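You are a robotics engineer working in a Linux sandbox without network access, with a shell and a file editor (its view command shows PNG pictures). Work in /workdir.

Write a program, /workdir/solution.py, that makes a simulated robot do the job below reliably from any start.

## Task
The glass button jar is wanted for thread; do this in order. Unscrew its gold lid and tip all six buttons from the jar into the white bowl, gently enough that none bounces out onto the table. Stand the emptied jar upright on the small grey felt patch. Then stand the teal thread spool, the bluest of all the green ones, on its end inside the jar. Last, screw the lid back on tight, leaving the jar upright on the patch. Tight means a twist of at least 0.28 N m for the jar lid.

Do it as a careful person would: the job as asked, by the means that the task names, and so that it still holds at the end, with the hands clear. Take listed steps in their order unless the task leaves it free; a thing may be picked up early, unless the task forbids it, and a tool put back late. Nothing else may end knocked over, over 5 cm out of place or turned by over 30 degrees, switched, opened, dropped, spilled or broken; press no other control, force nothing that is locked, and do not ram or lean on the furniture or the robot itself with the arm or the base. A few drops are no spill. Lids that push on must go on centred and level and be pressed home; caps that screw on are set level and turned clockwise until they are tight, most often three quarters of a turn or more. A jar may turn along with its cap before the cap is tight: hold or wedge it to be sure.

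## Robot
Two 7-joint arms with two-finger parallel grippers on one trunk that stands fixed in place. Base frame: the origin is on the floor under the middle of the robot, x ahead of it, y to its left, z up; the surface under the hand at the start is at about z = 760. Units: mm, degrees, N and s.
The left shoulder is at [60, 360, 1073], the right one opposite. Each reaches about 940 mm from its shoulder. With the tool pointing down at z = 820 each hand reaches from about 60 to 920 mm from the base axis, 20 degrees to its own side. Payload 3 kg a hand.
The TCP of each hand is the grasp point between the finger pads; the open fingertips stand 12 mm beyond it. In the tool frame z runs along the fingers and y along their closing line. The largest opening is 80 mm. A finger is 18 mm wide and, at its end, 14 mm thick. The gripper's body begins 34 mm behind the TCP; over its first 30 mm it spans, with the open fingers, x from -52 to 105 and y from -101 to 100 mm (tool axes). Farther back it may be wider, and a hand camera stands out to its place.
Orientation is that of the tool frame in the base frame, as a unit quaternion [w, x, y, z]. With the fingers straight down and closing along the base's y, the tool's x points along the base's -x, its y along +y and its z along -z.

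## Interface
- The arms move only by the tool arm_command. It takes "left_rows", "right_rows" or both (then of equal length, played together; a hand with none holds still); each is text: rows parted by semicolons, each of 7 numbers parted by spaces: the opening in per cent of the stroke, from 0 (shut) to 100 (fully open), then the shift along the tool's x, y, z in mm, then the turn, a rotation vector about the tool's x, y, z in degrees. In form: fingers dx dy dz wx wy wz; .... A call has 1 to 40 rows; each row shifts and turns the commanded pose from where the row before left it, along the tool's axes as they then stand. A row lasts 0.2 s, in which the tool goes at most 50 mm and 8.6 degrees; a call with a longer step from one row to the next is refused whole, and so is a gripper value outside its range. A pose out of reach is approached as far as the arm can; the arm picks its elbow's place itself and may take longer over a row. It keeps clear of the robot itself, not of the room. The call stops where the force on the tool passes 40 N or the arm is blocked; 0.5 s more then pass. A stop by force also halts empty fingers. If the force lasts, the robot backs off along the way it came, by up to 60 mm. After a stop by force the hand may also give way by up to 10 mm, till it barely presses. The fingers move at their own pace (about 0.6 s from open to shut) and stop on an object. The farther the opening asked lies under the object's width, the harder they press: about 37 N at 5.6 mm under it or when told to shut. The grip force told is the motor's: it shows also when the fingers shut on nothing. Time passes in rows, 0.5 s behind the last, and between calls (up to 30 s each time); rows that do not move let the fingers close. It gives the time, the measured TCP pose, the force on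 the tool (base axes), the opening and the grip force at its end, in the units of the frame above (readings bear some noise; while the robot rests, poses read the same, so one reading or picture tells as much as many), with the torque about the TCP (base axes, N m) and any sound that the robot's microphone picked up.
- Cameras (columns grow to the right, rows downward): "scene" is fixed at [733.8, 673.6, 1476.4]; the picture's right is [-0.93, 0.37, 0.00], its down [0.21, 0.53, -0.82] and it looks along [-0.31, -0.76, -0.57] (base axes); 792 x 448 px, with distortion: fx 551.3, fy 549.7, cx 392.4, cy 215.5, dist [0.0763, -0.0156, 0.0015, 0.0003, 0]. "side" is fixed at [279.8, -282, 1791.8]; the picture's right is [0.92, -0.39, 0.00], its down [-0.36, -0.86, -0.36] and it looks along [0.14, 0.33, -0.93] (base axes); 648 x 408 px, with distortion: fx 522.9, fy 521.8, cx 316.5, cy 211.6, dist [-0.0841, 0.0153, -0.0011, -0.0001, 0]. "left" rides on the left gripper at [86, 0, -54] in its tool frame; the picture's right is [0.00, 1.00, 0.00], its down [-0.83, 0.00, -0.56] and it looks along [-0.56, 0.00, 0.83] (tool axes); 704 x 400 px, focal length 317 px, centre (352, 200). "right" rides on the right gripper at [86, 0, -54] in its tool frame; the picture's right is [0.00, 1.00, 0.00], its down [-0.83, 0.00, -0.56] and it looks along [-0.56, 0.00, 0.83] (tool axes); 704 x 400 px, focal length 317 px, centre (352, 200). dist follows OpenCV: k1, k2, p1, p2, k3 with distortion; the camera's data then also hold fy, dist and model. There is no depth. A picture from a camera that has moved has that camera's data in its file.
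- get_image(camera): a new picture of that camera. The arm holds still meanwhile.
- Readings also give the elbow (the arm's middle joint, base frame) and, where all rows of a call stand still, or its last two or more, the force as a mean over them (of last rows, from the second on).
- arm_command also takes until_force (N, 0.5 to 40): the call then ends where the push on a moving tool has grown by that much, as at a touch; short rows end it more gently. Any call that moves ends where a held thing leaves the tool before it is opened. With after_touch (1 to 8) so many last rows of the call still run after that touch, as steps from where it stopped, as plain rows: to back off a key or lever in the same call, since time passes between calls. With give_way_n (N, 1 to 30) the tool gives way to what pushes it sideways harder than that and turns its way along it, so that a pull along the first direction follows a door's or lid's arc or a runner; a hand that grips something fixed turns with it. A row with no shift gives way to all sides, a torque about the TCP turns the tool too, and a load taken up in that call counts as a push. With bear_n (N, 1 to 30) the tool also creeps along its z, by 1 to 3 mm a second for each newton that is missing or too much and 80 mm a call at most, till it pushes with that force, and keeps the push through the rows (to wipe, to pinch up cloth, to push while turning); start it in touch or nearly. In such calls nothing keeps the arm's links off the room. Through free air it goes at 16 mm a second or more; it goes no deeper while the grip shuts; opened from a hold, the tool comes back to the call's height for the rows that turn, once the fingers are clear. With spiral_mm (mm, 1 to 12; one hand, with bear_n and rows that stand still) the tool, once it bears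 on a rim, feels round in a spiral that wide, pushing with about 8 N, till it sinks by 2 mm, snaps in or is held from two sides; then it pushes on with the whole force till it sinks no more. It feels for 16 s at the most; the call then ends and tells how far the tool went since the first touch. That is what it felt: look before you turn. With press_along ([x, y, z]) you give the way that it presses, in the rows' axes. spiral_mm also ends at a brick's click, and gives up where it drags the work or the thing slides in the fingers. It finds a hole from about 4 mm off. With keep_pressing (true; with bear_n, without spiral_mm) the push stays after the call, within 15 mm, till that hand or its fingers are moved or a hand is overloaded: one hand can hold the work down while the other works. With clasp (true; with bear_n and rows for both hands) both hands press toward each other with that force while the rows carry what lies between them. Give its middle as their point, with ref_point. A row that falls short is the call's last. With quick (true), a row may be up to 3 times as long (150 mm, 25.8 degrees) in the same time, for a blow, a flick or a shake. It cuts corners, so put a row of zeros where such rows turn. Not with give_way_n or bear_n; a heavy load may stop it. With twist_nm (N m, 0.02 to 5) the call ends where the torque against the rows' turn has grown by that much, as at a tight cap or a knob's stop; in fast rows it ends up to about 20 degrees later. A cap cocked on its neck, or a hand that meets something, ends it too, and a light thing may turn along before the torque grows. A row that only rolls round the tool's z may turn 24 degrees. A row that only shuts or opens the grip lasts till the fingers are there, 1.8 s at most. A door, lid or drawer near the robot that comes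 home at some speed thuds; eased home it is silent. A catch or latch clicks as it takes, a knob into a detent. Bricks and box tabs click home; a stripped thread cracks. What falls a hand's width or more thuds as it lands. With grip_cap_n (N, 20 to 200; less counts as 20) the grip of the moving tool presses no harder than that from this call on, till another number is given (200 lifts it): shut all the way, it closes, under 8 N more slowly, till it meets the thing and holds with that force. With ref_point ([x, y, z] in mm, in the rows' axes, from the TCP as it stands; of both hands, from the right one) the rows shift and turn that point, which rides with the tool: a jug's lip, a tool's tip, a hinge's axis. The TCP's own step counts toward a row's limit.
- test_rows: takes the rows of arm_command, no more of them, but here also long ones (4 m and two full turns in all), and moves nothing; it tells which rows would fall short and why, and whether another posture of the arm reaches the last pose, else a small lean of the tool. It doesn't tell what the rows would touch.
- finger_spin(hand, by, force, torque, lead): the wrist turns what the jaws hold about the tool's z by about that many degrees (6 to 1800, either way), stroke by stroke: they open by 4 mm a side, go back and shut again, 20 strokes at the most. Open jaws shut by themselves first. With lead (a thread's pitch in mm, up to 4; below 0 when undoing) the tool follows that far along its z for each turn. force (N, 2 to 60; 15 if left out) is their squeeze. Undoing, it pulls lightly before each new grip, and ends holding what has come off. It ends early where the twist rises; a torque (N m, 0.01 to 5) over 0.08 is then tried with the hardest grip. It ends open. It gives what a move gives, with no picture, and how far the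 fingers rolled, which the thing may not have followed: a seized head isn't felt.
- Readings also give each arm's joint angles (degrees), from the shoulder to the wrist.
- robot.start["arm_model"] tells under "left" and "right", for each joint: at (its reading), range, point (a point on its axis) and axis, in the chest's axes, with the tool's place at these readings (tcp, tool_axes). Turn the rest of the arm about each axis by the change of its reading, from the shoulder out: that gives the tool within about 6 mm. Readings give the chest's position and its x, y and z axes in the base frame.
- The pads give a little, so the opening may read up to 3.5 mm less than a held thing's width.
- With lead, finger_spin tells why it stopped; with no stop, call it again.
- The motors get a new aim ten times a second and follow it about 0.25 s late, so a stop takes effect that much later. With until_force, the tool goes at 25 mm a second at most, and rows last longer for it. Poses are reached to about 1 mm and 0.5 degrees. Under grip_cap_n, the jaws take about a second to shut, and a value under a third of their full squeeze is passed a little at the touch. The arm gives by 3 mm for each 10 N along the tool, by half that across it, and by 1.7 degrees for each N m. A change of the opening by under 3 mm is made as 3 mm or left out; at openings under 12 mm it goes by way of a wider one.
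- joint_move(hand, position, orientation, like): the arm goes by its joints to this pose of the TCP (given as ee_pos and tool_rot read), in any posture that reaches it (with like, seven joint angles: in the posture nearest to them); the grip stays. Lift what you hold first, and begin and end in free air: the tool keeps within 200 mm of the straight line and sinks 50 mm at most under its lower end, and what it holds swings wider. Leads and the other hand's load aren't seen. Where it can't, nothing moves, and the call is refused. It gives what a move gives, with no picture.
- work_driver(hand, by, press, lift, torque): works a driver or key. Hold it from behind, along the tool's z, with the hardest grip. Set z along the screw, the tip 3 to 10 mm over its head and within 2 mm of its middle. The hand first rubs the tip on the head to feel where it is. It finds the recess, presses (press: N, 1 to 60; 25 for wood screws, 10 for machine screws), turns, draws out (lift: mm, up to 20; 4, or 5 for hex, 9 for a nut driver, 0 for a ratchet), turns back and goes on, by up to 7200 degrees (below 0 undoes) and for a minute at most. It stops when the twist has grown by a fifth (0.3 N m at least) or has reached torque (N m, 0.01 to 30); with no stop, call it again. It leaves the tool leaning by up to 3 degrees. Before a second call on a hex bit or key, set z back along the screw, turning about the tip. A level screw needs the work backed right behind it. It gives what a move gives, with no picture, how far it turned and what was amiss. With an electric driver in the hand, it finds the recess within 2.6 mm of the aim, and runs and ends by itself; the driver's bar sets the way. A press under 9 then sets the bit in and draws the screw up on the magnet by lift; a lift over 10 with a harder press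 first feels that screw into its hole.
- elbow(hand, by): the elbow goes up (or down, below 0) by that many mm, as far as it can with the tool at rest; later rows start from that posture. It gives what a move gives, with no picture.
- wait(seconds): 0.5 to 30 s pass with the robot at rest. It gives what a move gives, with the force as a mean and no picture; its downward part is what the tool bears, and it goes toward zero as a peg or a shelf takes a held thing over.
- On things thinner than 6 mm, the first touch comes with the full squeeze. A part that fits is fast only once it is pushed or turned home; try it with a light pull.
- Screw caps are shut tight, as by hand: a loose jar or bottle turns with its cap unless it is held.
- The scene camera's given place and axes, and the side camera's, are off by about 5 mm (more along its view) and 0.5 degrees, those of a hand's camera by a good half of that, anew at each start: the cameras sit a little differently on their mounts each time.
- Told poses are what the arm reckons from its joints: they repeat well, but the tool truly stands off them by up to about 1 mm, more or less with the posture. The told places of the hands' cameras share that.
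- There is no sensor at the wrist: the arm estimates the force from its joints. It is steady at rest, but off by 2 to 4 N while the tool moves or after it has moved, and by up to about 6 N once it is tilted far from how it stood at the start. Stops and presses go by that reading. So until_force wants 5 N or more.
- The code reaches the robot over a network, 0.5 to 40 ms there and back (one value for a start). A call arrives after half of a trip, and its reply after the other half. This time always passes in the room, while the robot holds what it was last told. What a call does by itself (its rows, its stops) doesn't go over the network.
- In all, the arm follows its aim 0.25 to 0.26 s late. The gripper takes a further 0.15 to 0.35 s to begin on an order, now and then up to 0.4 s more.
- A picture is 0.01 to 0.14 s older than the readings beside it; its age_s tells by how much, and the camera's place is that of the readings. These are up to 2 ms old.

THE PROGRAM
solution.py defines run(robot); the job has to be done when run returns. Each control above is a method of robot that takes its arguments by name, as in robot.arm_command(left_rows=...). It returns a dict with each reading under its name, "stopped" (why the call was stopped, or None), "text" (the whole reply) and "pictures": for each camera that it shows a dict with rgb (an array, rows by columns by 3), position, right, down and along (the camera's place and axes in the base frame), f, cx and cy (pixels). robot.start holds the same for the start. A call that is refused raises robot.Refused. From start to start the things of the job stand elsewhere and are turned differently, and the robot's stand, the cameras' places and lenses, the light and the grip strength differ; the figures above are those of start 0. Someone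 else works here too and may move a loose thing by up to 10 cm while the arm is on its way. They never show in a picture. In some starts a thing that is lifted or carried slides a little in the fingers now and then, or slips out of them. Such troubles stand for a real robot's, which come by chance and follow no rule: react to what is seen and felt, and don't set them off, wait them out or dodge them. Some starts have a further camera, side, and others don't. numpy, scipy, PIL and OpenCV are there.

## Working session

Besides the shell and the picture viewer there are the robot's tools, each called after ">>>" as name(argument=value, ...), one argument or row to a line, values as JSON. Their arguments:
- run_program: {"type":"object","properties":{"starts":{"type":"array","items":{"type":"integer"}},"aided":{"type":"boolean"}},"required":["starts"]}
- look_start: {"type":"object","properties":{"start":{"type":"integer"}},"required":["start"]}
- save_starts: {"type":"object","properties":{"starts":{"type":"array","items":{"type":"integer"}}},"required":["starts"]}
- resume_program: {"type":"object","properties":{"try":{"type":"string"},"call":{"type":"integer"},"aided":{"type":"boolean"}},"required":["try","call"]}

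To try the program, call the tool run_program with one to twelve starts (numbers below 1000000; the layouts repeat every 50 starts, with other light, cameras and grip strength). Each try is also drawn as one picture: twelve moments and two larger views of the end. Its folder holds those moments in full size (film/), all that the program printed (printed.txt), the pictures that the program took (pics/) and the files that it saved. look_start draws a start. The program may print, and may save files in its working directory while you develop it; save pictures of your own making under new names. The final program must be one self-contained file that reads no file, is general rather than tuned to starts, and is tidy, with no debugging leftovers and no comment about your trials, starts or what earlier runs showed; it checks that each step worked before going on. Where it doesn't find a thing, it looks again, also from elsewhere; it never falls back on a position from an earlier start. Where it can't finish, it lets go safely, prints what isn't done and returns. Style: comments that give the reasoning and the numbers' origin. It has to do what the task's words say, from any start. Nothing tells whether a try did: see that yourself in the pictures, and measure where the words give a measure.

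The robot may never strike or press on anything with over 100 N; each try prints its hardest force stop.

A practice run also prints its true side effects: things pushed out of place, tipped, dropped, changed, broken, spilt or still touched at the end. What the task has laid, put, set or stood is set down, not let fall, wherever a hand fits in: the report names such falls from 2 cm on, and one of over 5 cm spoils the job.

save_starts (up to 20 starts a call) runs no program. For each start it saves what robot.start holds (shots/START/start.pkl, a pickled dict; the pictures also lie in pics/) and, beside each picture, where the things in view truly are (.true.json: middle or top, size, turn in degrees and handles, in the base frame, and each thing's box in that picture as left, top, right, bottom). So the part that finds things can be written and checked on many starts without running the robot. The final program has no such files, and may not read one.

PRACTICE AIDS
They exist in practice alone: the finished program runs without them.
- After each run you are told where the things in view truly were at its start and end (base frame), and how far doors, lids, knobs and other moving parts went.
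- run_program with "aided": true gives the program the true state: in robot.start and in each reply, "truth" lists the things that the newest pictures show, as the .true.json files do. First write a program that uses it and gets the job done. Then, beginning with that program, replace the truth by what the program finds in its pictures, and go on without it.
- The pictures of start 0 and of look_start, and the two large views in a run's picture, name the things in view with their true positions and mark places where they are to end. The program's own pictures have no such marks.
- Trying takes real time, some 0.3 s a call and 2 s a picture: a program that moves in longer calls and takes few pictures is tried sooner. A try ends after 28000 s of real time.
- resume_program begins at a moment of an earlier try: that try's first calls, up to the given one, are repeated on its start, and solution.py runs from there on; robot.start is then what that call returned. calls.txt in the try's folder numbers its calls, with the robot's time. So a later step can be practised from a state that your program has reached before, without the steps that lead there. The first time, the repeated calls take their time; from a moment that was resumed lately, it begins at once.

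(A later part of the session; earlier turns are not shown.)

View /tmp/m.png

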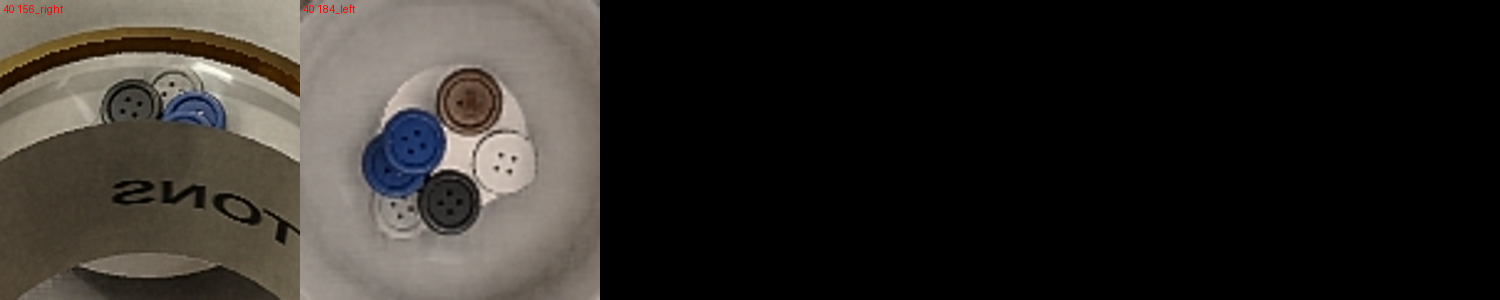

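>>> run_program(
  starts=[390,303,308,311,317,322,327,333,337,348],
)

```text
start 390: the program ran to its end; ended at 473 s after 313 calls; force stops 0; side effects: none; picture: runs/082_start390/film.png
truly, at the start (base frame, mm): button jar middle [351.0, 27.0, 809.0], turned 61.0 degrees; damping bowl middle [519.0, 74.0, 786.0], turned 27.0 degrees; button middle [358.0, 39.0, 766.0], turned 61.0 degrees; button middle [337.0, 27.0, 766.0], turned 101.0 degrees; button middle [344.0, 39.0, 769.0], turned -179.0 degrees; button middle [344.0, 15.0, 769.0], turned -139.0 degrees; felt patch middle [515.0, 388.0, 761.0], turned -103.0 degrees; thread spool middle [808.0, 139.0, 778.0], turned 31.0 degrees; snap press lever middle [812.0, -210.0, 1070.0], turned to -0.0 degrees (shut 0.0, open 32.0); press ram middle [872.0, -210.0, 922.0], slid to -0.0 (shut 0.0, open 39.0); handwheel middle [755.0, 581.0, 975.0], turned to -0.0 degrees (shut 0.0, open 360.0); bobbin winder shaft middle [745.0, 640.0, 1039.0], turned to 0.0 degrees (shut 0.0, open 360.0); stitch length dial middle [694.0, 651.0, 978.0], turned to -20.0 degrees (shut -60.0, open 60.0); lint roller middle [669.0, 396.0, 785.0], turned 1.0 degrees; sticky tape roll middle [742.0, -283.0, 805.0], turned -8.0 degrees; moss green thread spool middle [618.0, 278.0, 775.0], turned 34.0 degrees
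truly, at the end (base frame, mm): button jar middle [515.0, 389.0, 812.0], turned 105.0 degrees; damping bowl middle [519.0, 74.0, 786.0], turned 27.0 degrees; button middle [511.0, 75.0, 769.0], turned 167.0 degrees; felt patch middle [515.0, 388.0, 761.0], turned -103.0 degrees; thread spool middle [515.0, 389.0, 795.0], turned -145.0 degrees; jar lid middle [515.0, 389.0, 857.0], turned -102.0 degrees
truly, parts that move: snap press lever turns from 0 (shut) to 32 (open) degrees: -0 at the start, -0 to -0 on the way, -0 at the end; press ram slides from 0 (shut) to 39 (open) mm: -0 at the start, -0 to -0 on the way, -0 at the end; handwheel turns from 0 (shut) to 360 (open) degrees: -0 at the start, -0 to -0 on the way, -0 at the end; bobbin winder shaft turns from 0 (shut) to 360 (open) degrees: 0 at the start, 0 to 0 on the way, 0 at the end; stitch length dial turns from -60 (shut) to 60 (open) degrees: -20 at the start, -20 to -20 on the way, -20 at the end; lint roller drum turns from 0 (shut) to 360 (open) degrees: 0 at the start, 0 to 0 on the way, 0 at the end; power switch slides from 0 (shut) to 22 (open) mm: 0 at the start, 0 to 0 on the way, 0 at the end
The lid is tightened to about 0.61 N m.
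Done.

start 303: the program ran to its end; ended at 485 s after 326 calls; force stops 0; side effects: none; picture: runs/082_start303/film.png
truly, at the start (base frame, mm): button jar middle [282.0, -119.0, 809.0], turned 161.0 degrees; damping bowl middle [445.0, -102.0, 786.0], turned 37.0 degrees; button middle [279.0, -106.0, 769.0], turned 1.0 degrees; felt patch middle [356.0, 311.0, 761.0], turned -160.0 degrees; thread spool middle [758.0, 139.0, 778.0], turned 31.0 degrees; snap press lever middle [762.0, -210.0, 1070.0], turned to -0.0 degrees (shut 0.0, open 32.0); jar lid middle [282.0, -119.0, 854.0], turned 161.0 degrees; tailors chalk middle [552.0, -269.0, 763.0], turned -70.0 degrees; sticky tape roll middle [692.0, -283.0, 805.0], turned -8.0 degrees; press ram middle [822.0, -210.0, 922.0], slid to -0.0 (shut 0.0, open 39.0); tape dispenser middle [670.0, -280.0, 787.0], turned -8.0 degrees; snap fastener middle [691.0, -143.0, 766.0], turned -90.0 degrees; handwheel middle [705.0, 581.0, 975.0], turned to -0.0 degrees (shut 0.0, open 360.0); forest green thread spool middle [596.0, 295.0, 775.0], turned 33.0 degrees; moss green thread spool middle [568.0, 278.0, 775.0], turned 34.0 degrees; snap fastener middle [698.0, -101.0, 766.0], turned -90.0 degrees
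truly, at the end (base frame, mm): button jar middle [356.0, 310.0, 812.0], turned -140.0 degrees; damping bowl middle [445.0, -102.0, 786.0], turned 37.0 degrees; button middle [455.0, -104.0, 769.0], turned -101.0 degrees; button middle [442.0, -84.0, 769.0], turned 68.0 degrees; button middle [442.0, -122.0, 771.0], turned -74.0 degrees; button middle [430.0, -103.0, 769.0], turned 178.0 degrees; button middle [459.0, -92.0, 775.0], turned 51.0 degrees; button middle [464.0, -105.0, 772.0], turned 148.0 degrees; felt patch middle [356.0, 311.0, 761.0], turned -160.0 degrees; thread spool middle [357.0, 312.0, 795.0], turned -165.0 degrees; jar lid middle [356.0, 310.0, 857.0], turned 38.0 degrees; stitch length dial middle [644.0, 651.0, 978.0], turned to -20.0 degrees (shut -60.0, open 60.0); handwheel middle [705.0, 581.0, 975.0], turned to -0.0 degrees (shut 0.0, open 360.0)
truly, parts that move: snap press lever turns from 0 (shut) to 32 (open) degrees: -0 at the start, -0 to -0 on the way, -0 at the end; press ram slides from 0 (shut) to 39 (open) mm: -0 at the start, -0 to -0 on the way, -0 at the end; handwheel turns from 0 (shut) to 360 (open) degrees: -0 at the start, -0 to -0 on the way, -0 at the end; bobbin winder shaft turns from 0 (shut) to 360 (open) degrees: 0 at the start, 0 to 0 on the way, 0 at the end; stitch length dial turns from -60 (shut) to 60 (open) degrees: -20 at the start, -20 to -20 on the way, -20 at the end; iron heat dial turns from 0 (shut) to 270 (open) degrees: 0 at the start, 0 to 0 on the way, 0 at the end; lint roller drum turns from 0 (shut) to 360 (open) degrees: 0 at the start, 0 to 0 on the way, 0 at the end; stitch pattern dial turns from -60 (shut) to 60 (open) degrees: -60 at the start, -60 to -60 on the way, -60 at the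 end
The lid is tightened to about 0.61 N m.
Done.

start 308: the program ran to its end; ended at 228 s after 139 calls; force stops 4, the hardest at 45 N; side effects: button jar tipped; button jar is still touched; picture: runs/082_start308/film.png
truly, at the start (base frame, mm): button jar middle [466.0, 87.0, 809.0], turned 123.0 degrees; damping bowl middle [372.0, -220.0, 786.0], turned 168.0 degrees; button middle [480.0, 88.0, 766.0], turned -157.0 degrees; button middle [452.0, 86.0, 769.0], turned -117.0 degrees; button middle [474.0, 75.0, 769.0], turned -77.0 degrees; button middle [472.0, 99.0, 769.0], turned -37.0 degrees; felt patch middle [416.0, 345.0, 761.0], turned -1.0 degrees; thread spool middle [808.0, 139.0, 778.0], turned 31.0 degrees; snap press lever middle [812.0, -210.0, 1070.0], turned to -0.0 degrees (shut 0.0, open 32.0); handwheel middle [755.0, 581.0, 975.0], turned to -0.0 degrees (shut 0.0, open 360.0); moss green thread spool middle [618.0, 278.0, 775.0], turned 34.0 degrees; lint roller middle [669.0, 396.0, 785.0], turned 1.0 degrees; jar lid middle [466.0, 87.0, 854.0], turned 123.0 degrees; forest green thread spool middle [646.0, 295.0, 775.0], turned 33.0 degrees; bobbin winder shaft middle [745.0, 640.0, 1039.0], turned to 0.0 degrees (shut 0.0, open 360.0); press ram middle [872.0, -210.0, 922.0], slid to -0.0 (shut 0.0, open 39.0)
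truly, at the end (base frame, mm): button jar middle [341.0, -516.0, 1140.0], turned -108.0 degrees; damping bowl middle [372.0, -220.0, 786.0], turned 168.0 degrees; button middle [376.0, -544.0, 1127.0], turned -109.0 degrees; button middle [388.0, -514.0, 1136.0], turned -97.0 degrees; button middle [378.0, -533.0, 1140.0], turned 63.0 degrees; button middle [375.0, -533.0, 1119.0], turned 74.0 degrees; felt patch middle [416.0, 345.0, 761.0], turned -1.0 degrees; thread spool middle [808.0, 139.0, 778.0], turned 31.0 degrees
truly, parts that move: snap press lever turns from 0 (shut) to 32 (open) degrees: -0 at the start, -0 to -0 on the way, -0 at the end; handwheel turns from 0 (shut) to 360 (open) degrees: -0 at the start, -0 to -0 on the way, -0 at the end; bobbin winder shaft turns from 0 (shut) to 360 (open) degrees: 0 at the start, 0 to 0 on the way, 0 at the end; press ram slides from 0 (shut) to 39 (open) mm: -0 at the start, -0 to -0 on the way, -0 at the end; lint roller drum turns from 0 (shut) to 360 (open) degrees: 0 at the start, 0 to 0 on the way, 0 at the end
While tipping the buttons into the bowl: the right hand was stopped: stopped in row 16 (right hand): the held thing left the tool; the commanded pose is now the measured one
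While letting go: the right hand was stopped: stopped in row 4 (right hand): the force on the tool passed its limit at 45 N (the readings are from after the stop); the commanded pose is now the measured one
While letting go: the right hand was stopped: stopped in row 30 (right hand): the force on the tool passed its limit at 42 N (the readings are from after the stop); the commanded pose is now the measured one
While letting go: the right hand was stopped: stopped in row 31 (right hand): the force on the tool passed its limit at 45 N (the readings are from after the stop); the commanded pose is now the measured one
While letting go: the right hand was stopped: stopped in row 31 (right hand): the force on the tool passed its limit at 44 N (the readings are from after the stop); the commanded pose is now the measured one
Not done: tipping the buttons into the bowl, standing the emptied jar on the felt, standing the spool in the jar, screwing the lid on, leaving the jar on the felt

start 311: the program ran to its end; ended at 766 s after 536 calls; force stops 0; side effects: button jar tipped; picture: runs/082_start311/film.png
truly, at the start (base frame, mm): button jar middle [206.0, -6.0, 809.0], turned 170.0 degrees; damping bowl middle [327.0, -196.0, 786.0], turned 15.0 degrees; button middle [192.0, -4.0, 766.0], turned 170.0 degrees; button middle [211.0, -19.0, 766.0], turned -150.0 degrees; button middle [215.0, 5.0, 766.0], turned -110.0 degrees; button middle [197.0, -17.0, 769.0], turned -70.0 degrees; button middle [220.0, -8.0, 769.0], turned -30.0 degrees; button middle [201.0, 7.0, 769.0], turned 10.0 degrees; felt patch middle [396.0, 453.0, 761.0], turned 163.0 degrees; thread spool middle [708.0, 139.0, 778.0], turned 31.0 degrees; snap press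 lever middle [712.0, -210.0, 1070.0], turned to -0.0 degrees (shut 0.0, open 32.0); handwheel middle [655.0, 581.0, 975.0], turned to -0.0 degrees (shut 0.0, open 360.0); bobbin winder shaft middle [645.0, 640.0, 1039.0], turned to 0.0 degrees (shut 0.0, open 360.0); stitch length dial middle [594.0, 651.0, 978.0], turned to -20.0 degrees (shut -60.0, open 60.0); bobbin winder lever middle [637.0, 692.0, 1043.0], slid to 0.0 (shut 0.0, open 20.0); press ram middle [772.0, -210.0, 922.0], slid to -0.0 (shut 0.0, open 39.0)
truly, at the end (base frame, mm): button jar middle [235.0, -171.0, 791.0], turned -143.0 degrees; damping bowl middle [343.0, -199.0, 786.0], turned 15.0 degrees; button middle [330.0, -211.0, 769.0], turned 77.0 degrees; button middle [226.0, -162.0, 767.0], turned -130.0 degrees; button middle [357.0, -186.0, 769.0], turned -115.0 degrees; button middle [352.0, -215.0, 769.0], turned 51.0 degrees; button middle [216.0, -143.0, 767.0], turned 152.0 degrees; button middle [340.0, -184.0, 771.0], turned 168.0 degrees; felt patch middle [396.0, 453.0, 761.0], turned 163.0 degrees; thread spool middle [708.0, 139.0, 778.0], turned 31.0 degrees; stitch length dial middle [594.0, 651.0, 978.0], turned to -20.0 degrees (shut -60.0, open 60.0); bobbin winder shaft middle [645.0, 640.0, 1039.0], turned to 0.0 degrees (shut 0.0, open 360.0); handwheel middle [655.0, 581.0, 975.0], turned to -0.0 degrees (shut 0.0, open 360.0); stitch pattern dial middle [594.0, 651.0, 895.0], turned to -60.0 degrees (shut -60.0, open 60.0); linen square middle [504.0, -573.0, 773.0], its own corners [[370.0, -452.0, 773.0], [378.0, -689.0, 774.0], [621.0, -686.0, 773.0], [614.0, -449.0, 774.0]], 100% lying open; pressing mat middle [500.0, -570.0, 766.0], turned -89.0 degrees
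truly, parts that move: snap press lever turns from 0 (shut) to 32 (open) degrees: -0 at the start, -0 to -0 on the way, -0 at the end; handwheel turns from 0 (shut) to 360 (open) degrees: -0 at the start, -0 to -0 on the way, -0 at the end; bobbin winder shaft turns from 0 (shut) to 360 (open) degrees: 0 at the start, 0 to 0 on the way, 0 at the end; stitch length dial turns from -60 (shut) to 60 (open) degrees: -20 at the start, -20 to -20 on the way, -20 at the end; bobbin winder lever slides from 0 (shut) to 20 (open) mm: 0 at the start, 0 to 0 on the way, 0 at the end; press ram slides from 0 (shut) to 39 (open) mm: -0 at the start, -0 to -0 on the way, -0 at the end; stitch pattern dial turns from -60 (shut) to 60 (open) degrees: -60 at the start, -60 to -60 on the way, -60 at the end; power switch slides from 0 (shut) to 22 (open) mm: 0 at the start, 0 to 0 on the way, 0 at the end
While unscrewing the lid: the left arm cannot get there
While unscrewing the lid: the left arm cannot get there
While tipping the buttons into the bowl: the right hand was stopped: stopped in row 28 (right hand): the held thing left the tool; the commanded pose is now the measured one
While tipping the buttons into the bowl: the jar was not found
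While tipping the buttons into the bowl: the jar was not found
While tipping the buttons into the bowl: the jar was not found
While tipping the buttons into the bowl: the jar was not found
While tipping the buttons into the bowl: the jar was not found
While tipping the buttons into the bowl: the jar was not found
While tipping the buttons into the bowl: the jar was not found
Not done: tipping the buttons into the bowl, standing the emptied jar on the felt, standing the spool in the jar, screwing the lid on, leaving the jar on the felt

start 317: the program ran to its end; ended at 493 s after 324 calls; force stops 0; side effects: none; picture: runs/082_start317/film.png
truly, at the start (base frame, mm): button jar middle [576.0, -90.0, 809.0], turned -10.0 degrees; damping bowl middle [335.0, -138.0, 786.0], turned -107.0 degrees; button middle [590.0, -92.0, 766.0], turned -10.0 degrees; button middle [571.0, -77.0, 766.0], turned 30.0 degrees; button middle [567.0, -101.0, 766.0], turned 70.0 degrees; button middle [585.0, -79.0, 769.0], turned 110.0 degrees; button middle [562.0, -88.0, 769.0], turned 150.0 degrees; button middle [581.0, -103.0, 769.0], turned -170.0 degrees; felt patch middle [365.0, 198.0, 761.0], turned -88.0 degrees; thread spool middle [758.0, 139.0, 778.0], turned 31.0 degrees; snap press lever middle [762.0, -210.0, 1070.0], turned to -0.0 degrees (shut 0.0, open 32.0); jar lid middle [576.0, -90.0, 854.0], turned -10.0 degrees; press ram middle [822.0, -210.0, 922.0], slid to -0.0 (shut 0.0, open 39.0); sticky tape roll middle [692.0, -283.0, 805.0], turned -8.0 degrees; tape dispenser middle [670.0, -280.0, 787.0], turned -8.0 degrees; tailors chalk middle [552.0, -269.0, 763.0], turned -70.0 degrees
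truly, at the end (base frame, mm): button jar middle [365.0, 197.0, 812.0], turned -62.0 degrees; damping bowl middle [335.0, -138.0, 786.0], turned -107.0 degrees; button middle [326.0, -133.0, 769.0], turned -105.0 degrees; button middle [335.0, -119.0, 773.0], turned 63.0 degrees; button middle [356.0, -160.0, 774.0], turned -60.0 degrees; button middle [316.0, -140.0, 772.0], turned 149.0 degrees; button middle [347.0, -125.0, 771.0], turned -66.0 degrees; button middle [345.0, -145.0, 771.0], turned 83.0 degrees; felt patch middle [366.0, 200.0, 761.0], turned -88.0 degrees; thread spool middle [365.0, 196.0, 795.0], turned 154.0 degrees; stitch length dial middle [644.0, 651.0, 978.0], turned to -20.0 degrees (shut -60.0, open 60.0); jar lid middle [365.0, 197.0, 857.0], turned 178.0 degrees; bobbin winder shaft middle [695.0, 640.0, 1039.0], turned to 0.0 degrees (shut 0.0, open 360.0); bobbin winder lever middle [687.0, 692.0, 1043.0], slid to 0.0 (shut 0.0, open 20.0); handwheel middle [705.0, 581.0, 975.0], turned to -0.0 degrees (shut 0.0, open 360.0)
truly, parts that move: snap press lever turns from 0 (shut) to 32 (open) degrees: -0 at the start, -0 to -0 on the way, -0 at the end; press ram slides from 0 (shut) to 39 (open) mm: -0 at the start, -0 to -0 on the way, -0 at the end; handwheel turns from 0 (shut) to 360 (open) degrees: -0 at the start, -0 to -0 on the way, -0 at the end; lint roller drum turns from 0 (shut) to 360 (open) degrees: 0 at the start, 0 to 0 on the way, 0 at the end; stitch length dial turns from -60 (shut) to 60 (open) degrees: -20 at the start, -20 to -20 on the way, -20 at the end; bobbin winder shaft turns from 0 (shut) to 360 (open) degrees: 0 at the start, 0 to 0 on the way, 0 at the end; bobbin winder lever slides from 0 (shut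) to 20 (open) mm: 0 at the start, 0 to 0 on the way, 0 at the end; stitch pattern dial turns from -60 (shut) to 60 (open) degrees: -60 at the start, -60 to -60 on the way, -60 at the end
The lid is tightened to about 0.63 N m.
Done.

start 322: the program ran to its end; ended at 480 s after 325 calls; force stops 0; side effects: none; picture: runs/082_start322/film.png
truly, at the start (base frame, mm): button jar middle [306.0, 187.0, 809.0], turned 6.0 degrees; damping bowl middle [492.0, -317.0, 786.0], turned 75.0 degrees; button middle [312.0, 200.0, 769.0], turned 126.0 degrees; button middle [314.0, 176.0, 769.0], turned -154.0 degrees; felt patch middle [499.0, 272.0, 761.0], turned -151.0 degrees; thread spool middle [808.0, 139.0, 778.0], turned 31.0 degrees; snap press lever middle [812.0, -210.0, 1070.0], turned to -0.0 degrees (shut 0.0, open 32.0); bobbin winder shaft middle [745.0, 640.0, 1039.0], turned to 0.0 degrees (shut 0.0, open 360.0); stitch length dial middle [694.0, 651.0, 978.0], turned to -20.0 degrees (shut -60.0, open 60.0); handwheel middle [755.0, 581.0, 975.0], turned to -0.0 degrees (shut 0.0, open 360.0); bobbin winder lever middle [737.0, 692.0, 1043.0], slid to 0.0 (shut 0.0, open 20.0); stitch pattern dial middle [694.0, 651.0, 895.0], turned to -60.0 degrees (shut -60.0, open 60.0); lint roller middle [669.0, 396.0, 785.0], turned 1.0 degrees; felt patch middle [620.0, 485.0, 761.0], turned -85.0 degrees; moss green thread spool middle [618.0, 278.0, 775.0], turned 34.0 degrees; forest green thread spool middle [646.0, 295.0, 775.0], turned 33.0 degrees
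truly, at the end (base frame, mm): button jar middle [499.0, 269.0, 812.0], turned 15.0 degrees; damping bowl middle [492.0, -317.0, 786.0], turned 75.0 degrees; button middle [506.0, -316.0, 769.0], turned -100.0 degrees; button middle [503.0, -334.0, 772.0], turned 113.0 degrees; button middle [493.0, -335.0, 769.0], turned -22.0 degrees; button middle [493.0, -312.0, 772.0], turned 107.0 degrees; button middle [485.0, -309.0, 769.0], turned 82.0 degrees; button middle [479.0, -332.0, 771.0], turned 82.0 degrees; felt patch middle [498.0, 272.0, 761.0], turned -151.0 degrees; thread spool middle [500.0, 269.0, 795.0], turned 174.0 degrees; jar lid middle [499.0, 269.0, 857.0], turned 142.0 degrees
truly, parts that move: snap press lever turns from 0 (shut) to 32 (open) degrees: -0 at the start, -0 to -0 on the way, -0 at the end; bobbin winder shaft turns from 0 (shut) to 360 (open) degrees: 0 at the start, 0 to 0 on the way, 0 at the end; stitch length dial turns from -60 (shut) to 60 (open) degrees: -20 at the start, -20 to -20 on the way, -20 at the end; handwheel turns from 0 (shut) to 360 (open) degrees: -0 at the start, -0 to -0 on the way, -0 at the end; bobbin winder lever slides from 0 (shut) to 20 (open) mm: 0 at the start, 0 to 0 on the way, 0 at the end; stitch pattern dial turns from -60 (shut) to 60 (open) degrees: -60 at the start, -60 to -60 on the way, -60 at the end; press ram slides from 0 (shut) to 39 (open) mm: -0 at the start, -0 to -0 on the way, -0 at the end; lint roller drum turns from 0 (shut) to 360 (open) degrees: 0 at the start, 0 to 0 on the way, 0 at the end
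The lid is tightened to about 0.92 N m.
Done.

start 327: the program ran to its end; ended at 498 s after 346 calls; force stops 0; side effects: none; picture: runs/082_start327/film.png
truly, at the start (base frame, mm): button jar middle [489.0, 27.0, 809.0], turned -142.0 degrees; damping bowl middle [340.0, -347.0, 786.0], turned 149.0 degrees; button middle [478.0, 18.0, 766.0], turned -142.0 degrees; button middle [502.0, 22.0, 766.0], turned -102.0 degrees; button middle [487.0, 41.0, 766.0], turned -62.0 degrees; button middle [491.0, 13.0, 769.0], turned -22.0 degrees; button middle [500.0, 35.0, 769.0], turned 18.0 degrees; button middle [476.0, 32.0, 769.0], turned 58.0 degrees; felt patch middle [326.0, 133.0, 761.0], turned 19.0 degrees; thread spool middle [758.0, 89.0, 778.0], turned 31.0 degrees; snap press lever middle [762.0, -260.0, 1070.0], turned to -0.0 degrees (shut 0.0, open 32.0); moss green thread spool middle [568.0, 228.0, 775.0], turned 34.0 degrees; lint roller middle [619.0, 346.0, 785.0], turned 1.0 degrees; forest green thread spool middle [596.0, 245.0, 775.0], turned 33.0 degrees; handwheel middle [705.0, 531.0, 975.0], turned to -0.0 degrees (shut 0.0, open 360.0); jar lid middle [489.0, 27.0, 854.0], turned -142.0 degrees
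truly, at the end (base frame, mm): button jar middle [328.0, 134.0, 812.0], turned -148.0 degrees; damping bowl middle [340.0, -347.0, 786.0], turned 149.0 degrees; button middle [341.0, -355.0, 769.0], turned -172.0 degrees; button middle [327.0, -353.0, 771.0], turned -9.0 degrees; button middle [355.0, -338.0, 769.0], turned -32.0 degrees; button middle [360.0, -366.0, 773.0], turned -135.0 degrees; button middle [333.0, -366.0, 774.0], turned -23.0 degrees; button middle [321.0, -351.0, 774.0], turned -75.0 degrees; felt patch middle [326.0, 133.0, 761.0], turned 19.0 degrees; thread spool middle [327.0, 133.0, 795.0], turned 174.0 degrees; stitch length dial middle [644.0, 601.0, 978.0], turned to -20.0 degrees (shut -60.0, open 60.0); stitch pattern dial middle [644.0, 601.0, 895.0], turned to -60.0 degrees (shut -60.0, open 60.0); handwheel middle [705.0, 531.0, 975.0], turned to -0.0 degrees (shut 0.0, open 360.0)
truly, parts that move: snap press lever turns from 0 (shut) to 32 (open) degrees: -0 at the start, -0 to -0 on the way, -0 at the end; handwheel turns from 0 (shut) to 360 (open) degrees: -0 at the start, -0 to -0 on the way, -0 at the end; press ram slides from 0 (shut) to 39 (open) mm: -0 at the start, -0 to -0 on the way, -0 at the end; bobbin winder shaft turns from 0 (shut) to 360 (open) degrees: 0 at the start, 0 to 0 on the way, 0 at the end; stitch length dial turns from -60 (shut) to 60 (open) degrees: -20 at the start, -20 to -20 on the way, -20 at the end; lint roller drum turns from 0 (shut) to 360 (open) degrees: 0 at the start, 0 to 0 on the way, 0 at the end; stitch pattern dial turns from -60 (shut) to 60 (open) degrees: -60 at the start, -60 to -60 on the way, -60 at the end
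The lid is tightened to about 0.90 N m.
Done.

start 333: the program ran to its end; ended at 473 s after 323 calls; force stops 0; side effects: none; picture: runs/082_start333/film.png
truly, at the start (base frame, mm): button jar middle [417.0, 5.0, 809.0], turned -5.0 degrees; damping bowl middle [325.0, -238.0, 786.0], turned -80.0 degrees; button middle [411.0, 17.0, 766.0], turned 35.0 degrees; button middle [409.0, -6.0, 766.0], turned 75.0 degrees; button middle [425.0, 16.0, 769.0], turned 115.0 degrees; felt patch middle [308.0, 248.0, 761.0], turned 77.0 degrees; thread spool middle [708.0, 139.0, 778.0], turned 31.0 degrees; snap press lever middle [712.0, -210.0, 1070.0], turned to -0.0 degrees (shut 0.0, open 32.0); press ram middle [772.0, -210.0, 922.0], slid to -0.0 (shut 0.0, open 39.0); handwheel middle [655.0, 581.0, 975.0], turned to -0.0 degrees (shut 0.0, open 360.0); lint roller middle [569.0, 396.0, 785.0], turned 1.0 degrees; forest green thread spool middle [546.0, 295.0, 775.0], turned 33.0 degrees; sticky tape roll middle [642.0, -283.0, 805.0], turned -8.0 degrees; moss green thread spool middle [518.0, 278.0, 775.0], turned 34.0 degrees; lint roller drum middle [628.0, 397.0, 785.0], turned to 0.0 degrees (shut 0.0, open 360.0); taped forest green thread spool middle [604.0, 226.0, 776.0], turned 33.0 degrees
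truly, at the end (base frame, mm): button jar middle [309.0, 244.0, 812.0], turned 22.0 degrees; damping bowl middle [325.0, -238.0, 786.0], turned -80.0 degrees; button middle [317.0, -232.0, 769.0], turned -108.0 degrees; button middle [310.0, -249.0, 771.0], turned -10.0 degrees; button middle [338.0, -249.0, 769.0], turned 102.0 degrees; button middle [325.0, -239.0, 776.0], turned 110.0 degrees; button middle [341.0, -228.0, 771.0], turned 150.0 degrees; button middle [341.0, -254.0, 773.0], turned 31.0 degrees; felt patch middle [309.0, 247.0, 761.0], turned 77.0 degrees; thread spool middle [306.0, 242.0, 795.0], turned -118.0 degrees; jar lid middle [309.0, 244.0, 857.0], turned -158.0 degrees; linen square middle [504.0, -573.0, 773.0], its own corners [[370.0, -452.0, 773.0], [378.0, -689.0, 774.0], [621.0, -686.0, 773.0], [614.0, -449.0, 774.0]], 100% lying open; pressing mat middle [500.0, -570.0, 766.0], turned -89.0 degrees; felt patch middle [521.0, 485.0, 761.0], turned -85.0 degrees
truly, parts that move: snap press lever turns from 0 (shut) to 32 (open) degrees: -0 at the start, -0 to -0 on the way, -0 at the end; press ram slides from 0 (shut) to 39 (open) mm: -0 at the start, -0 to -0 on the way, -0 at the end; handwheel turns from 0 (shut) to 360 (open) degrees: -0 at the start, -0 to -0 on the way, -0 at the end; lint roller drum turns from 0 (shut) to 360 (open) degrees: 0 at the start, 0 to 0 on the way, 0 at the end; iron heat dial turns from 0 (shut) to 270 (open) degrees: 0 at the start, 0 to 0 on the way, 0 at the end; stitch length dial turns from -60 (shut) to 60 (open) degrees: -20 at the start, -20 to -20 on the way, -20 at the end; stitch pattern dial turns from -60 (shut) to 60 (open) degrees: -60 at the start, -60 to -60 on the way, -60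 at the end; power switch slides from 0 (shut) to 22 (open) mm: 0 at the start, 0 to 0 on the way, 0 at the end
The lid is tightened to about 0.82 N m.
Done.

start 337: the program ran to its end; ended at 471 s after 316 calls; force stops 0; side effects: none; picture: runs/082_start337/film.png
truly, at the start (base frame, mm): button jar middle [395.0, 75.0, 809.0], turned -160.0 degrees; damping bowl middle [351.0, -234.0, 786.0], turned 111.0 degrees; button middle [406.0, 66.0, 766.0], turned -120.0 degrees; button middle [393.0, 61.0, 769.0], turned -40.0 degrees; button middle [408.0, 80.0, 769.0], turned 0.0 degrees; button middle [384.0, 84.0, 769.0], turned 40.0 degrees; felt patch middle [397.0, 209.0, 761.0], turned 45.0 degrees; thread spool middle [808.0, 89.0, 778.0], turned 31.0 degrees; snap press lever middle [812.0, -260.0, 1070.0], turned to -0.0 degrees (shut 0.0, open 32.0); jar lid middle [395.0, 75.0, 854.0], turned -160.0 degrees; moss green thread spool middle [618.0, 228.0, 775.0], turned 34.0 degrees; forest green thread spool middle [646.0, 245.0, 775.0], turned 33.0 degrees; tailors chalk middle [602.0, -319.0, 763.0], turned -70.0 degrees; lint roller middle [669.0, 346.0, 785.0], turned 1.0 degrees; press ram middle [872.0, -260.0, 922.0], slid to -0.0 (shut 0.0, open 39.0); forest green thread spool middle [651.0, 144.0, 775.0], turned 33.0 degrees
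truly, at the end (base frame, mm): button jar middle [397.0, 206.0, 812.0], turned -176.0 degrees; damping bowl middle [351.0, -234.0, 786.0], turned 111.0 degrees; button middle [362.0, -218.0, 769.0], turned -65.0 degrees; button middle [368.0, -257.0, 774.0], turned -137.0 degrees; button middle [354.0, -238.0, 773.0], turned 147.0 degrees; button middle [334.0, -233.0, 769.0], turned 166.0 degrees; button middle [348.0, -221.0, 772.0], turned -76.0 degrees; button middle [355.0, -212.0, 776.0], turned 120.0 degrees; felt patch middle [397.0, 208.0, 761.0], turned 45.0 degrees; thread spool middle [397.0, 207.0, 795.0], turned 144.0 degrees; jar lid middle [397.0, 206.0, 857.0], turned -69.0 degrees; stitch length dial middle [694.0, 601.0, 978.0], turned to -20.0 degrees (shut -60.0, open 60.0)
truly, parts that move: snap press lever turns from 0 (shut) to 32 (open) degrees: -0 at the start, -0 to -0 on the way, -0 at the end; press ram slides from 0 (shut) to 39 (open) mm: -0 at the start, -0 to -0 on the way, -0 at the end; handwheel turns from 0 (shut) to 360 (open) degrees: -0 at the start, -0 to -0 on the way, -0 at the end; stitch length dial turns from -60 (shut) to 60 (open) degrees: -20 at the start, -20 to -20 on the way, -20 at the end; bobbin winder shaft turns from 0 (shut) to 360 (open) degrees: 0 at the start, 0 to 0 on the way, 0 at the end; lint roller drum turns from 0 (shut) to 360 (open) degrees: 0 at the start, 0 to 0 on the way, 0 at the end
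The lid is tightened to about 0.70 N m.
Done.

start 348: the program ran to its end; ended at 490 s after 327 calls; force stops 0; side effects: none; picture: runs/082_start348/film.png
truly, at the start (base frame, mm): button jar middle [467.0, -65.0, 809.0], turned 118.0 degrees; damping bowl middle [385.0, -209.0, 786.0], turned 66.0 degrees; felt patch middle [374.0, 492.0, 761.0], turned 136.0 degrees; thread spool middle [758.0, 189.0, 778.0], turned 31.0 degrees; snap press lever middle [762.0, -160.0, 1070.0], turned to -0.0 degrees (shut 0.0, open 32.0); press ram middle [822.0, -160.0, 922.0], slid to -0.0 (shut 0.0, open 39.0); jar lid middle [467.0, -65.0, 854.0], turned 118.0 degrees; sticky tape roll middle [692.0, -233.0, 805.0], turned -8.0 degrees; tape dispenser middle [670.0, -230.0, 787.0], turned -8.0 degrees; tailors chalk middle [552.0, -219.0, 763.0], turned -70.0 degrees; snap fastener middle [691.0, -93.0, 766.0], turned -90.0 degrees; sponge middle [665.0, -320.0, 776.0]; snap fastener middle [720.0, -99.0, 766.0], turned -90.0 degrees; snap tray middle [710.0, -75.0, 767.0], turned -94.0 degrees; snap fastener middle [698.0, -51.0, 766.0], turned -90.0 degrees; snap fastener middle [721.0, -69.0, 766.0], turned -90.0 degrees
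truly, at the end (base frame, mm): button jar middle [368.0, 483.0, 812.0], turned -118.0 degrees; damping bowl middle [385.0, -209.0, 786.0], turned 66.0 degrees; button middle [376.0, -226.0, 771.0], turned 35.0 degrees; button middle [404.0, -204.0, 773.0], turned 25.0 degrees; button middle [386.0, -232.0, 776.0], turned 89.0 degrees; button middle [384.0, -191.0, 769.0], turned 80.0 degrees; button middle [398.0, -223.0, 772.0], turned -65.0 degrees; felt patch middle [372.0, 493.0, 761.0], turned 137.0 degrees; thread spool middle [367.0, 482.0, 795.0], turned -107.0 degrees; jar lid middle [368.0, 483.0, 857.0], turned 15.0 degrees; stitch length dial middle [644.0, 701.0, 978.0], turned to -20.0 degrees (shut -60.0, open 60.0)
truly, parts that move: snap press lever turns from 0 (shut) to 32 (open) degrees: -0 at the start, -0 to -0 on the way, -0 at the end; press ram slides from 0 (shut) to 39 (open) mm: -0 at the start, -0 to -0 on the way, -0 at the end; lint roller drum turns from 0 (shut) to 360 (open) degrees: 0 at the start, 0 to 0 on the way, 0 at the end; stitch length dial turns from -60 (shut) to 60 (open) degrees: -20 at the start, -20 to -20 on the way, -20 at the end; stitch pattern dial turns from -60 (shut) to 60 (open) degrees: -60 at the start, -60 to -60 on the way, -60 at the end; handwheel turns from 0 (shut) to 360 (open) degrees: -0 at the start, -0 to -0 on the way, -0 at the end; power switch slides from 0 (shut) to 22 (open) mm: 0 at the start, 0 to 0 on the way, 0 at the end; bobbin winder shaft turns from 0 (shut) to 360 (open) degrees: 0 at the start, 0 to 0 on the way, 0 at the end
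The lid is tightened to about 0.62 N m.
Done.
```

```bash
cd /workdir; for s in 308 311; do echo == $s; ls runs/082_start$s/pics | grep png | tr '\n' ' ' | cut -c330-900; echo; done; sed -n 115,140p runs/082_start308/calls.txt | tr '\n' '|'; echo; sed -n 598,704p src/f_job.py
```

```text
== 308
t.png 071_right.png 077_left.png 087_right.png 089_right.png 092_right.png 104_left.png 144_right.png 

== 311
png 068_right.png 071_right.png 074_right.png 082_left.png 092_right.png 094_right.png 096_right.png 122_left.png 131_right.png 134_right.png 136_right.png 160_left.png 167_left.png 182_left.png 192_right.png 194_right.png 196_right.png 207_left.png 244_right.png 247_right.png 250_right.png 252_right.png 262_left.png 264_left.png 266_left.png 268_left.png 270_left.png 272_left.png 275_left.png 278_left.png 281_left.png 283_left.png 285_left.png 287_left.png 289_left.png 294_left.png 296_left.png 300_left.png 302_left.png 305_left.png 309_left.png 313_left.png 317_l

115 173.9 s arm_command|116 175.7 s joint_move|117 177.5 s joint_move|118 179.2 s joint_move|119 180.4 s arm_command|120 180.5 s get_image|121 182.0 s test_rows|122 185.5 s arm_command|123 187.0 s wait|124 188.1 s test_rows|125 189.4 s arm_command|126 192.2 s joint_move|127 194.2 s joint_move|128 195.2 s test_rows|129 201.7 s arm_command|130 203.5 s joint_move|131 205.1 s joint_move|132 206.2 s test_rows|133 212.7 s arm_command|134 214.5 s joint_move|135 216.2 s joint_move|136 217.2 s test_rows|137 223.7 s arm_command|138 226.2 s joint_move|139 227.8 s joint_move|

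    def lid_spots(self):
        """Free places for the lid, the handy ones first.

        It should not lie in the way of the hand that will hold the jar on the felt, and the other
        hand should reach it with ease.
        """
        felt = self.felt[:3, 3]
        spots = self.free_spots((felt + self.worker.pose[:3, 3]) / 2, 72, 20)
        for hold in self.holds(felt, CLOSING)[:1]:
            corridor = np.linspace(felt, felt - 260 * toward(hold.heading), 10)
            picks = [[top_hold(p + LID_H * Z, h)] for p in spots for h in range(0, 360, 60)]
            parked = hold.holder.arm.postures(hold.holder.rest_pose)[0]
            easy = {i // 6 for cost, i, _ in hold.holder.other.rank(picks, other_q=parked) if cost < 6}
            order = sorted(range(len(spots)), key=lambda i: (i not in easy, apart(corridor, spots[i]).min() < 150))
            spots = [spots[i] for i in order]
        return spots

    def put_aside(self, hand, spots):
        """Lay the lid or the spool on one of these spots, the first ones by preference."""
        R, held = hand.pose[:3, :3], hand.held
        if hand.cargo == "lid":
            level, height = swing(R @ held[:3, 2], Z) @ R, LID_H
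        else:   # the spool lies stable on its side, so it is put down that way
            R = min((tool(0, lean) for lean in range(-60, 61, 5)), key=lambda R: abs(R[2] @ held[:3, 2]))
            level, height = swing(R @ held[:3, 2], unit(at_height(R @ held[:3, 2], 0))) @ R, SPOOL_R + 0.5
        goals = [spun(pose(p + height * Z - level @ held[:3, 3], level), p, a)
                 for p in spots for a in range(0, 360, 30)]
        paths = [[moved(T, 45 * Z), moved(T, 6 * Z)] for T in goals]
        bias = np.arange(len(paths)) // 12 * 0.3
        if hand.cargo == "spool":   # it is to lie so that its end is easy to take next
            ends = [spool_hold(*(T @ held)[:3, [3, 2]].T) for T in goals]
            costs = {i: cost for cost, i, _ in hand.rank([[backed(T, 75), T] for T in ends], load=NO_LOAD)}
            bias += [costs.get(i, 30) for i in range(len(goals))]
        self.set_down(hand, goals[hand.reach(paths, bias=bias)])
        hand.shift(80 * Z)

    # ---- step 2: the buttons go into the bowl

    def pour(self):
        holder = self.holder
        if holder.cargo != "jar":
            self.see_bowl()
            holds = self.plan_hold(())
            self.rest(self.worker)
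            self.hold_jar(holds)
        self.rest(self.worker)
        self.lift_jar()
        doubt = True
        for _ in range(4):
            way, carry = self.plan_pour()
            holder.go(*carry, step=18, twist=5)
            if self.tip(way, doubt):
                return
            was = self.bowl
            self.see_bowl()
            self.rest(self.worker)
            doubt = apart(self.bowl, was) > 10   # if it is where it was, the holder just can't see it
        raise Trouble("the bowl does not stay in its place")

    def tip(self, way, doubt):
        """Tip the jar out and right it again. Tells whether that was done.

        Up to 90 degrees the buttons stay in, and the holder's camera checks the bowl past the jar.
        From there it goes at 7 degrees a second, so that they start to slide on a slight slope.
        """
        holder = self.holder
        for stage, end, twist in ((0, 6, 5), (6, 9, 5), (9, 17, 1.5)):
            shot = self.see_jar_in_hand()
            holder.hide_load(shot)
            bowl, _ = find_bowl(shot, self.bowl, 15, least=0.3)
            if bowl is not None:
                self.set_bowl(bowl[:3, 3])
            poses = pouring(self.bowl, *way, holder.held)
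            if not self.jar_is_firm() or (bowl is None and doubt):
                if stage:
                    holder.go(*poses[stage::-1], step=20, twist=7)
                if not self.jar_is_firm():
                    raise Trouble("the jar slid in the fingers")
                return False
            holder.go(*poses[stage + 1:end + 1], step=3 * twist, twist=twist)
        holder.go(*poses[:-5:-1], *poses[-3:], twist=5)   # rocking back and forth frees a jam in the neck
        holder.go(*poses[::-1], step=20, twist=7)
        self.see_jar_in_hand()
        return True

    def plan_pour(self):
        """The handiest direction and roll for tipping, and the way to where the tipping begins."""
        holder = self.holder
        ways = [(h, roll) for h in range(-180, 180, 20) for roll in (-75, -50, -25, 0, 25, 50, 75)]
        tips = [pouring(self.bowl, *way, holder.held) for way in ways]
        # The gripper keeps the mouth 3 cm higher in some rolls than in others; a short fall is gentler.
        falls = [np.mean([(T @ holder.held @ (0, 0, JAR_H, 1))[2] for T in tip[10:15]]) - TABLE for tip in tips]
        ways, costs, paths = zip(*[(way, cost + fall / 10, path + tip[1:]) for way, tip, fall in zip(ways, tips, falls)
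                                   for cost, path in self.level_paths(holder, tip[:1])])
        clear = []
        for cost, i, postures in holder.rank(paths, True, costs, skip=("bowl",)):
            # Jar and arm must keep off the bowl on their way there; only when tipped may the jar dip in.
            carry = len(densify([holder.pose, *paths[i][:4]], 45, 12))
            cost += holder.strain(postures[None, 1:carry])[0] / 2
            if np.isfinite(cost + holder.strain(postures[None, carry:], load=NO_LOAD)[0]):
                clear.append((cost, i))
        for _, i in sorted(clear):
            if holder.can_follow(paths[i]):
                return ways[i], paths[i][:4]
        raise Trouble("no way to pour from this hold")
```

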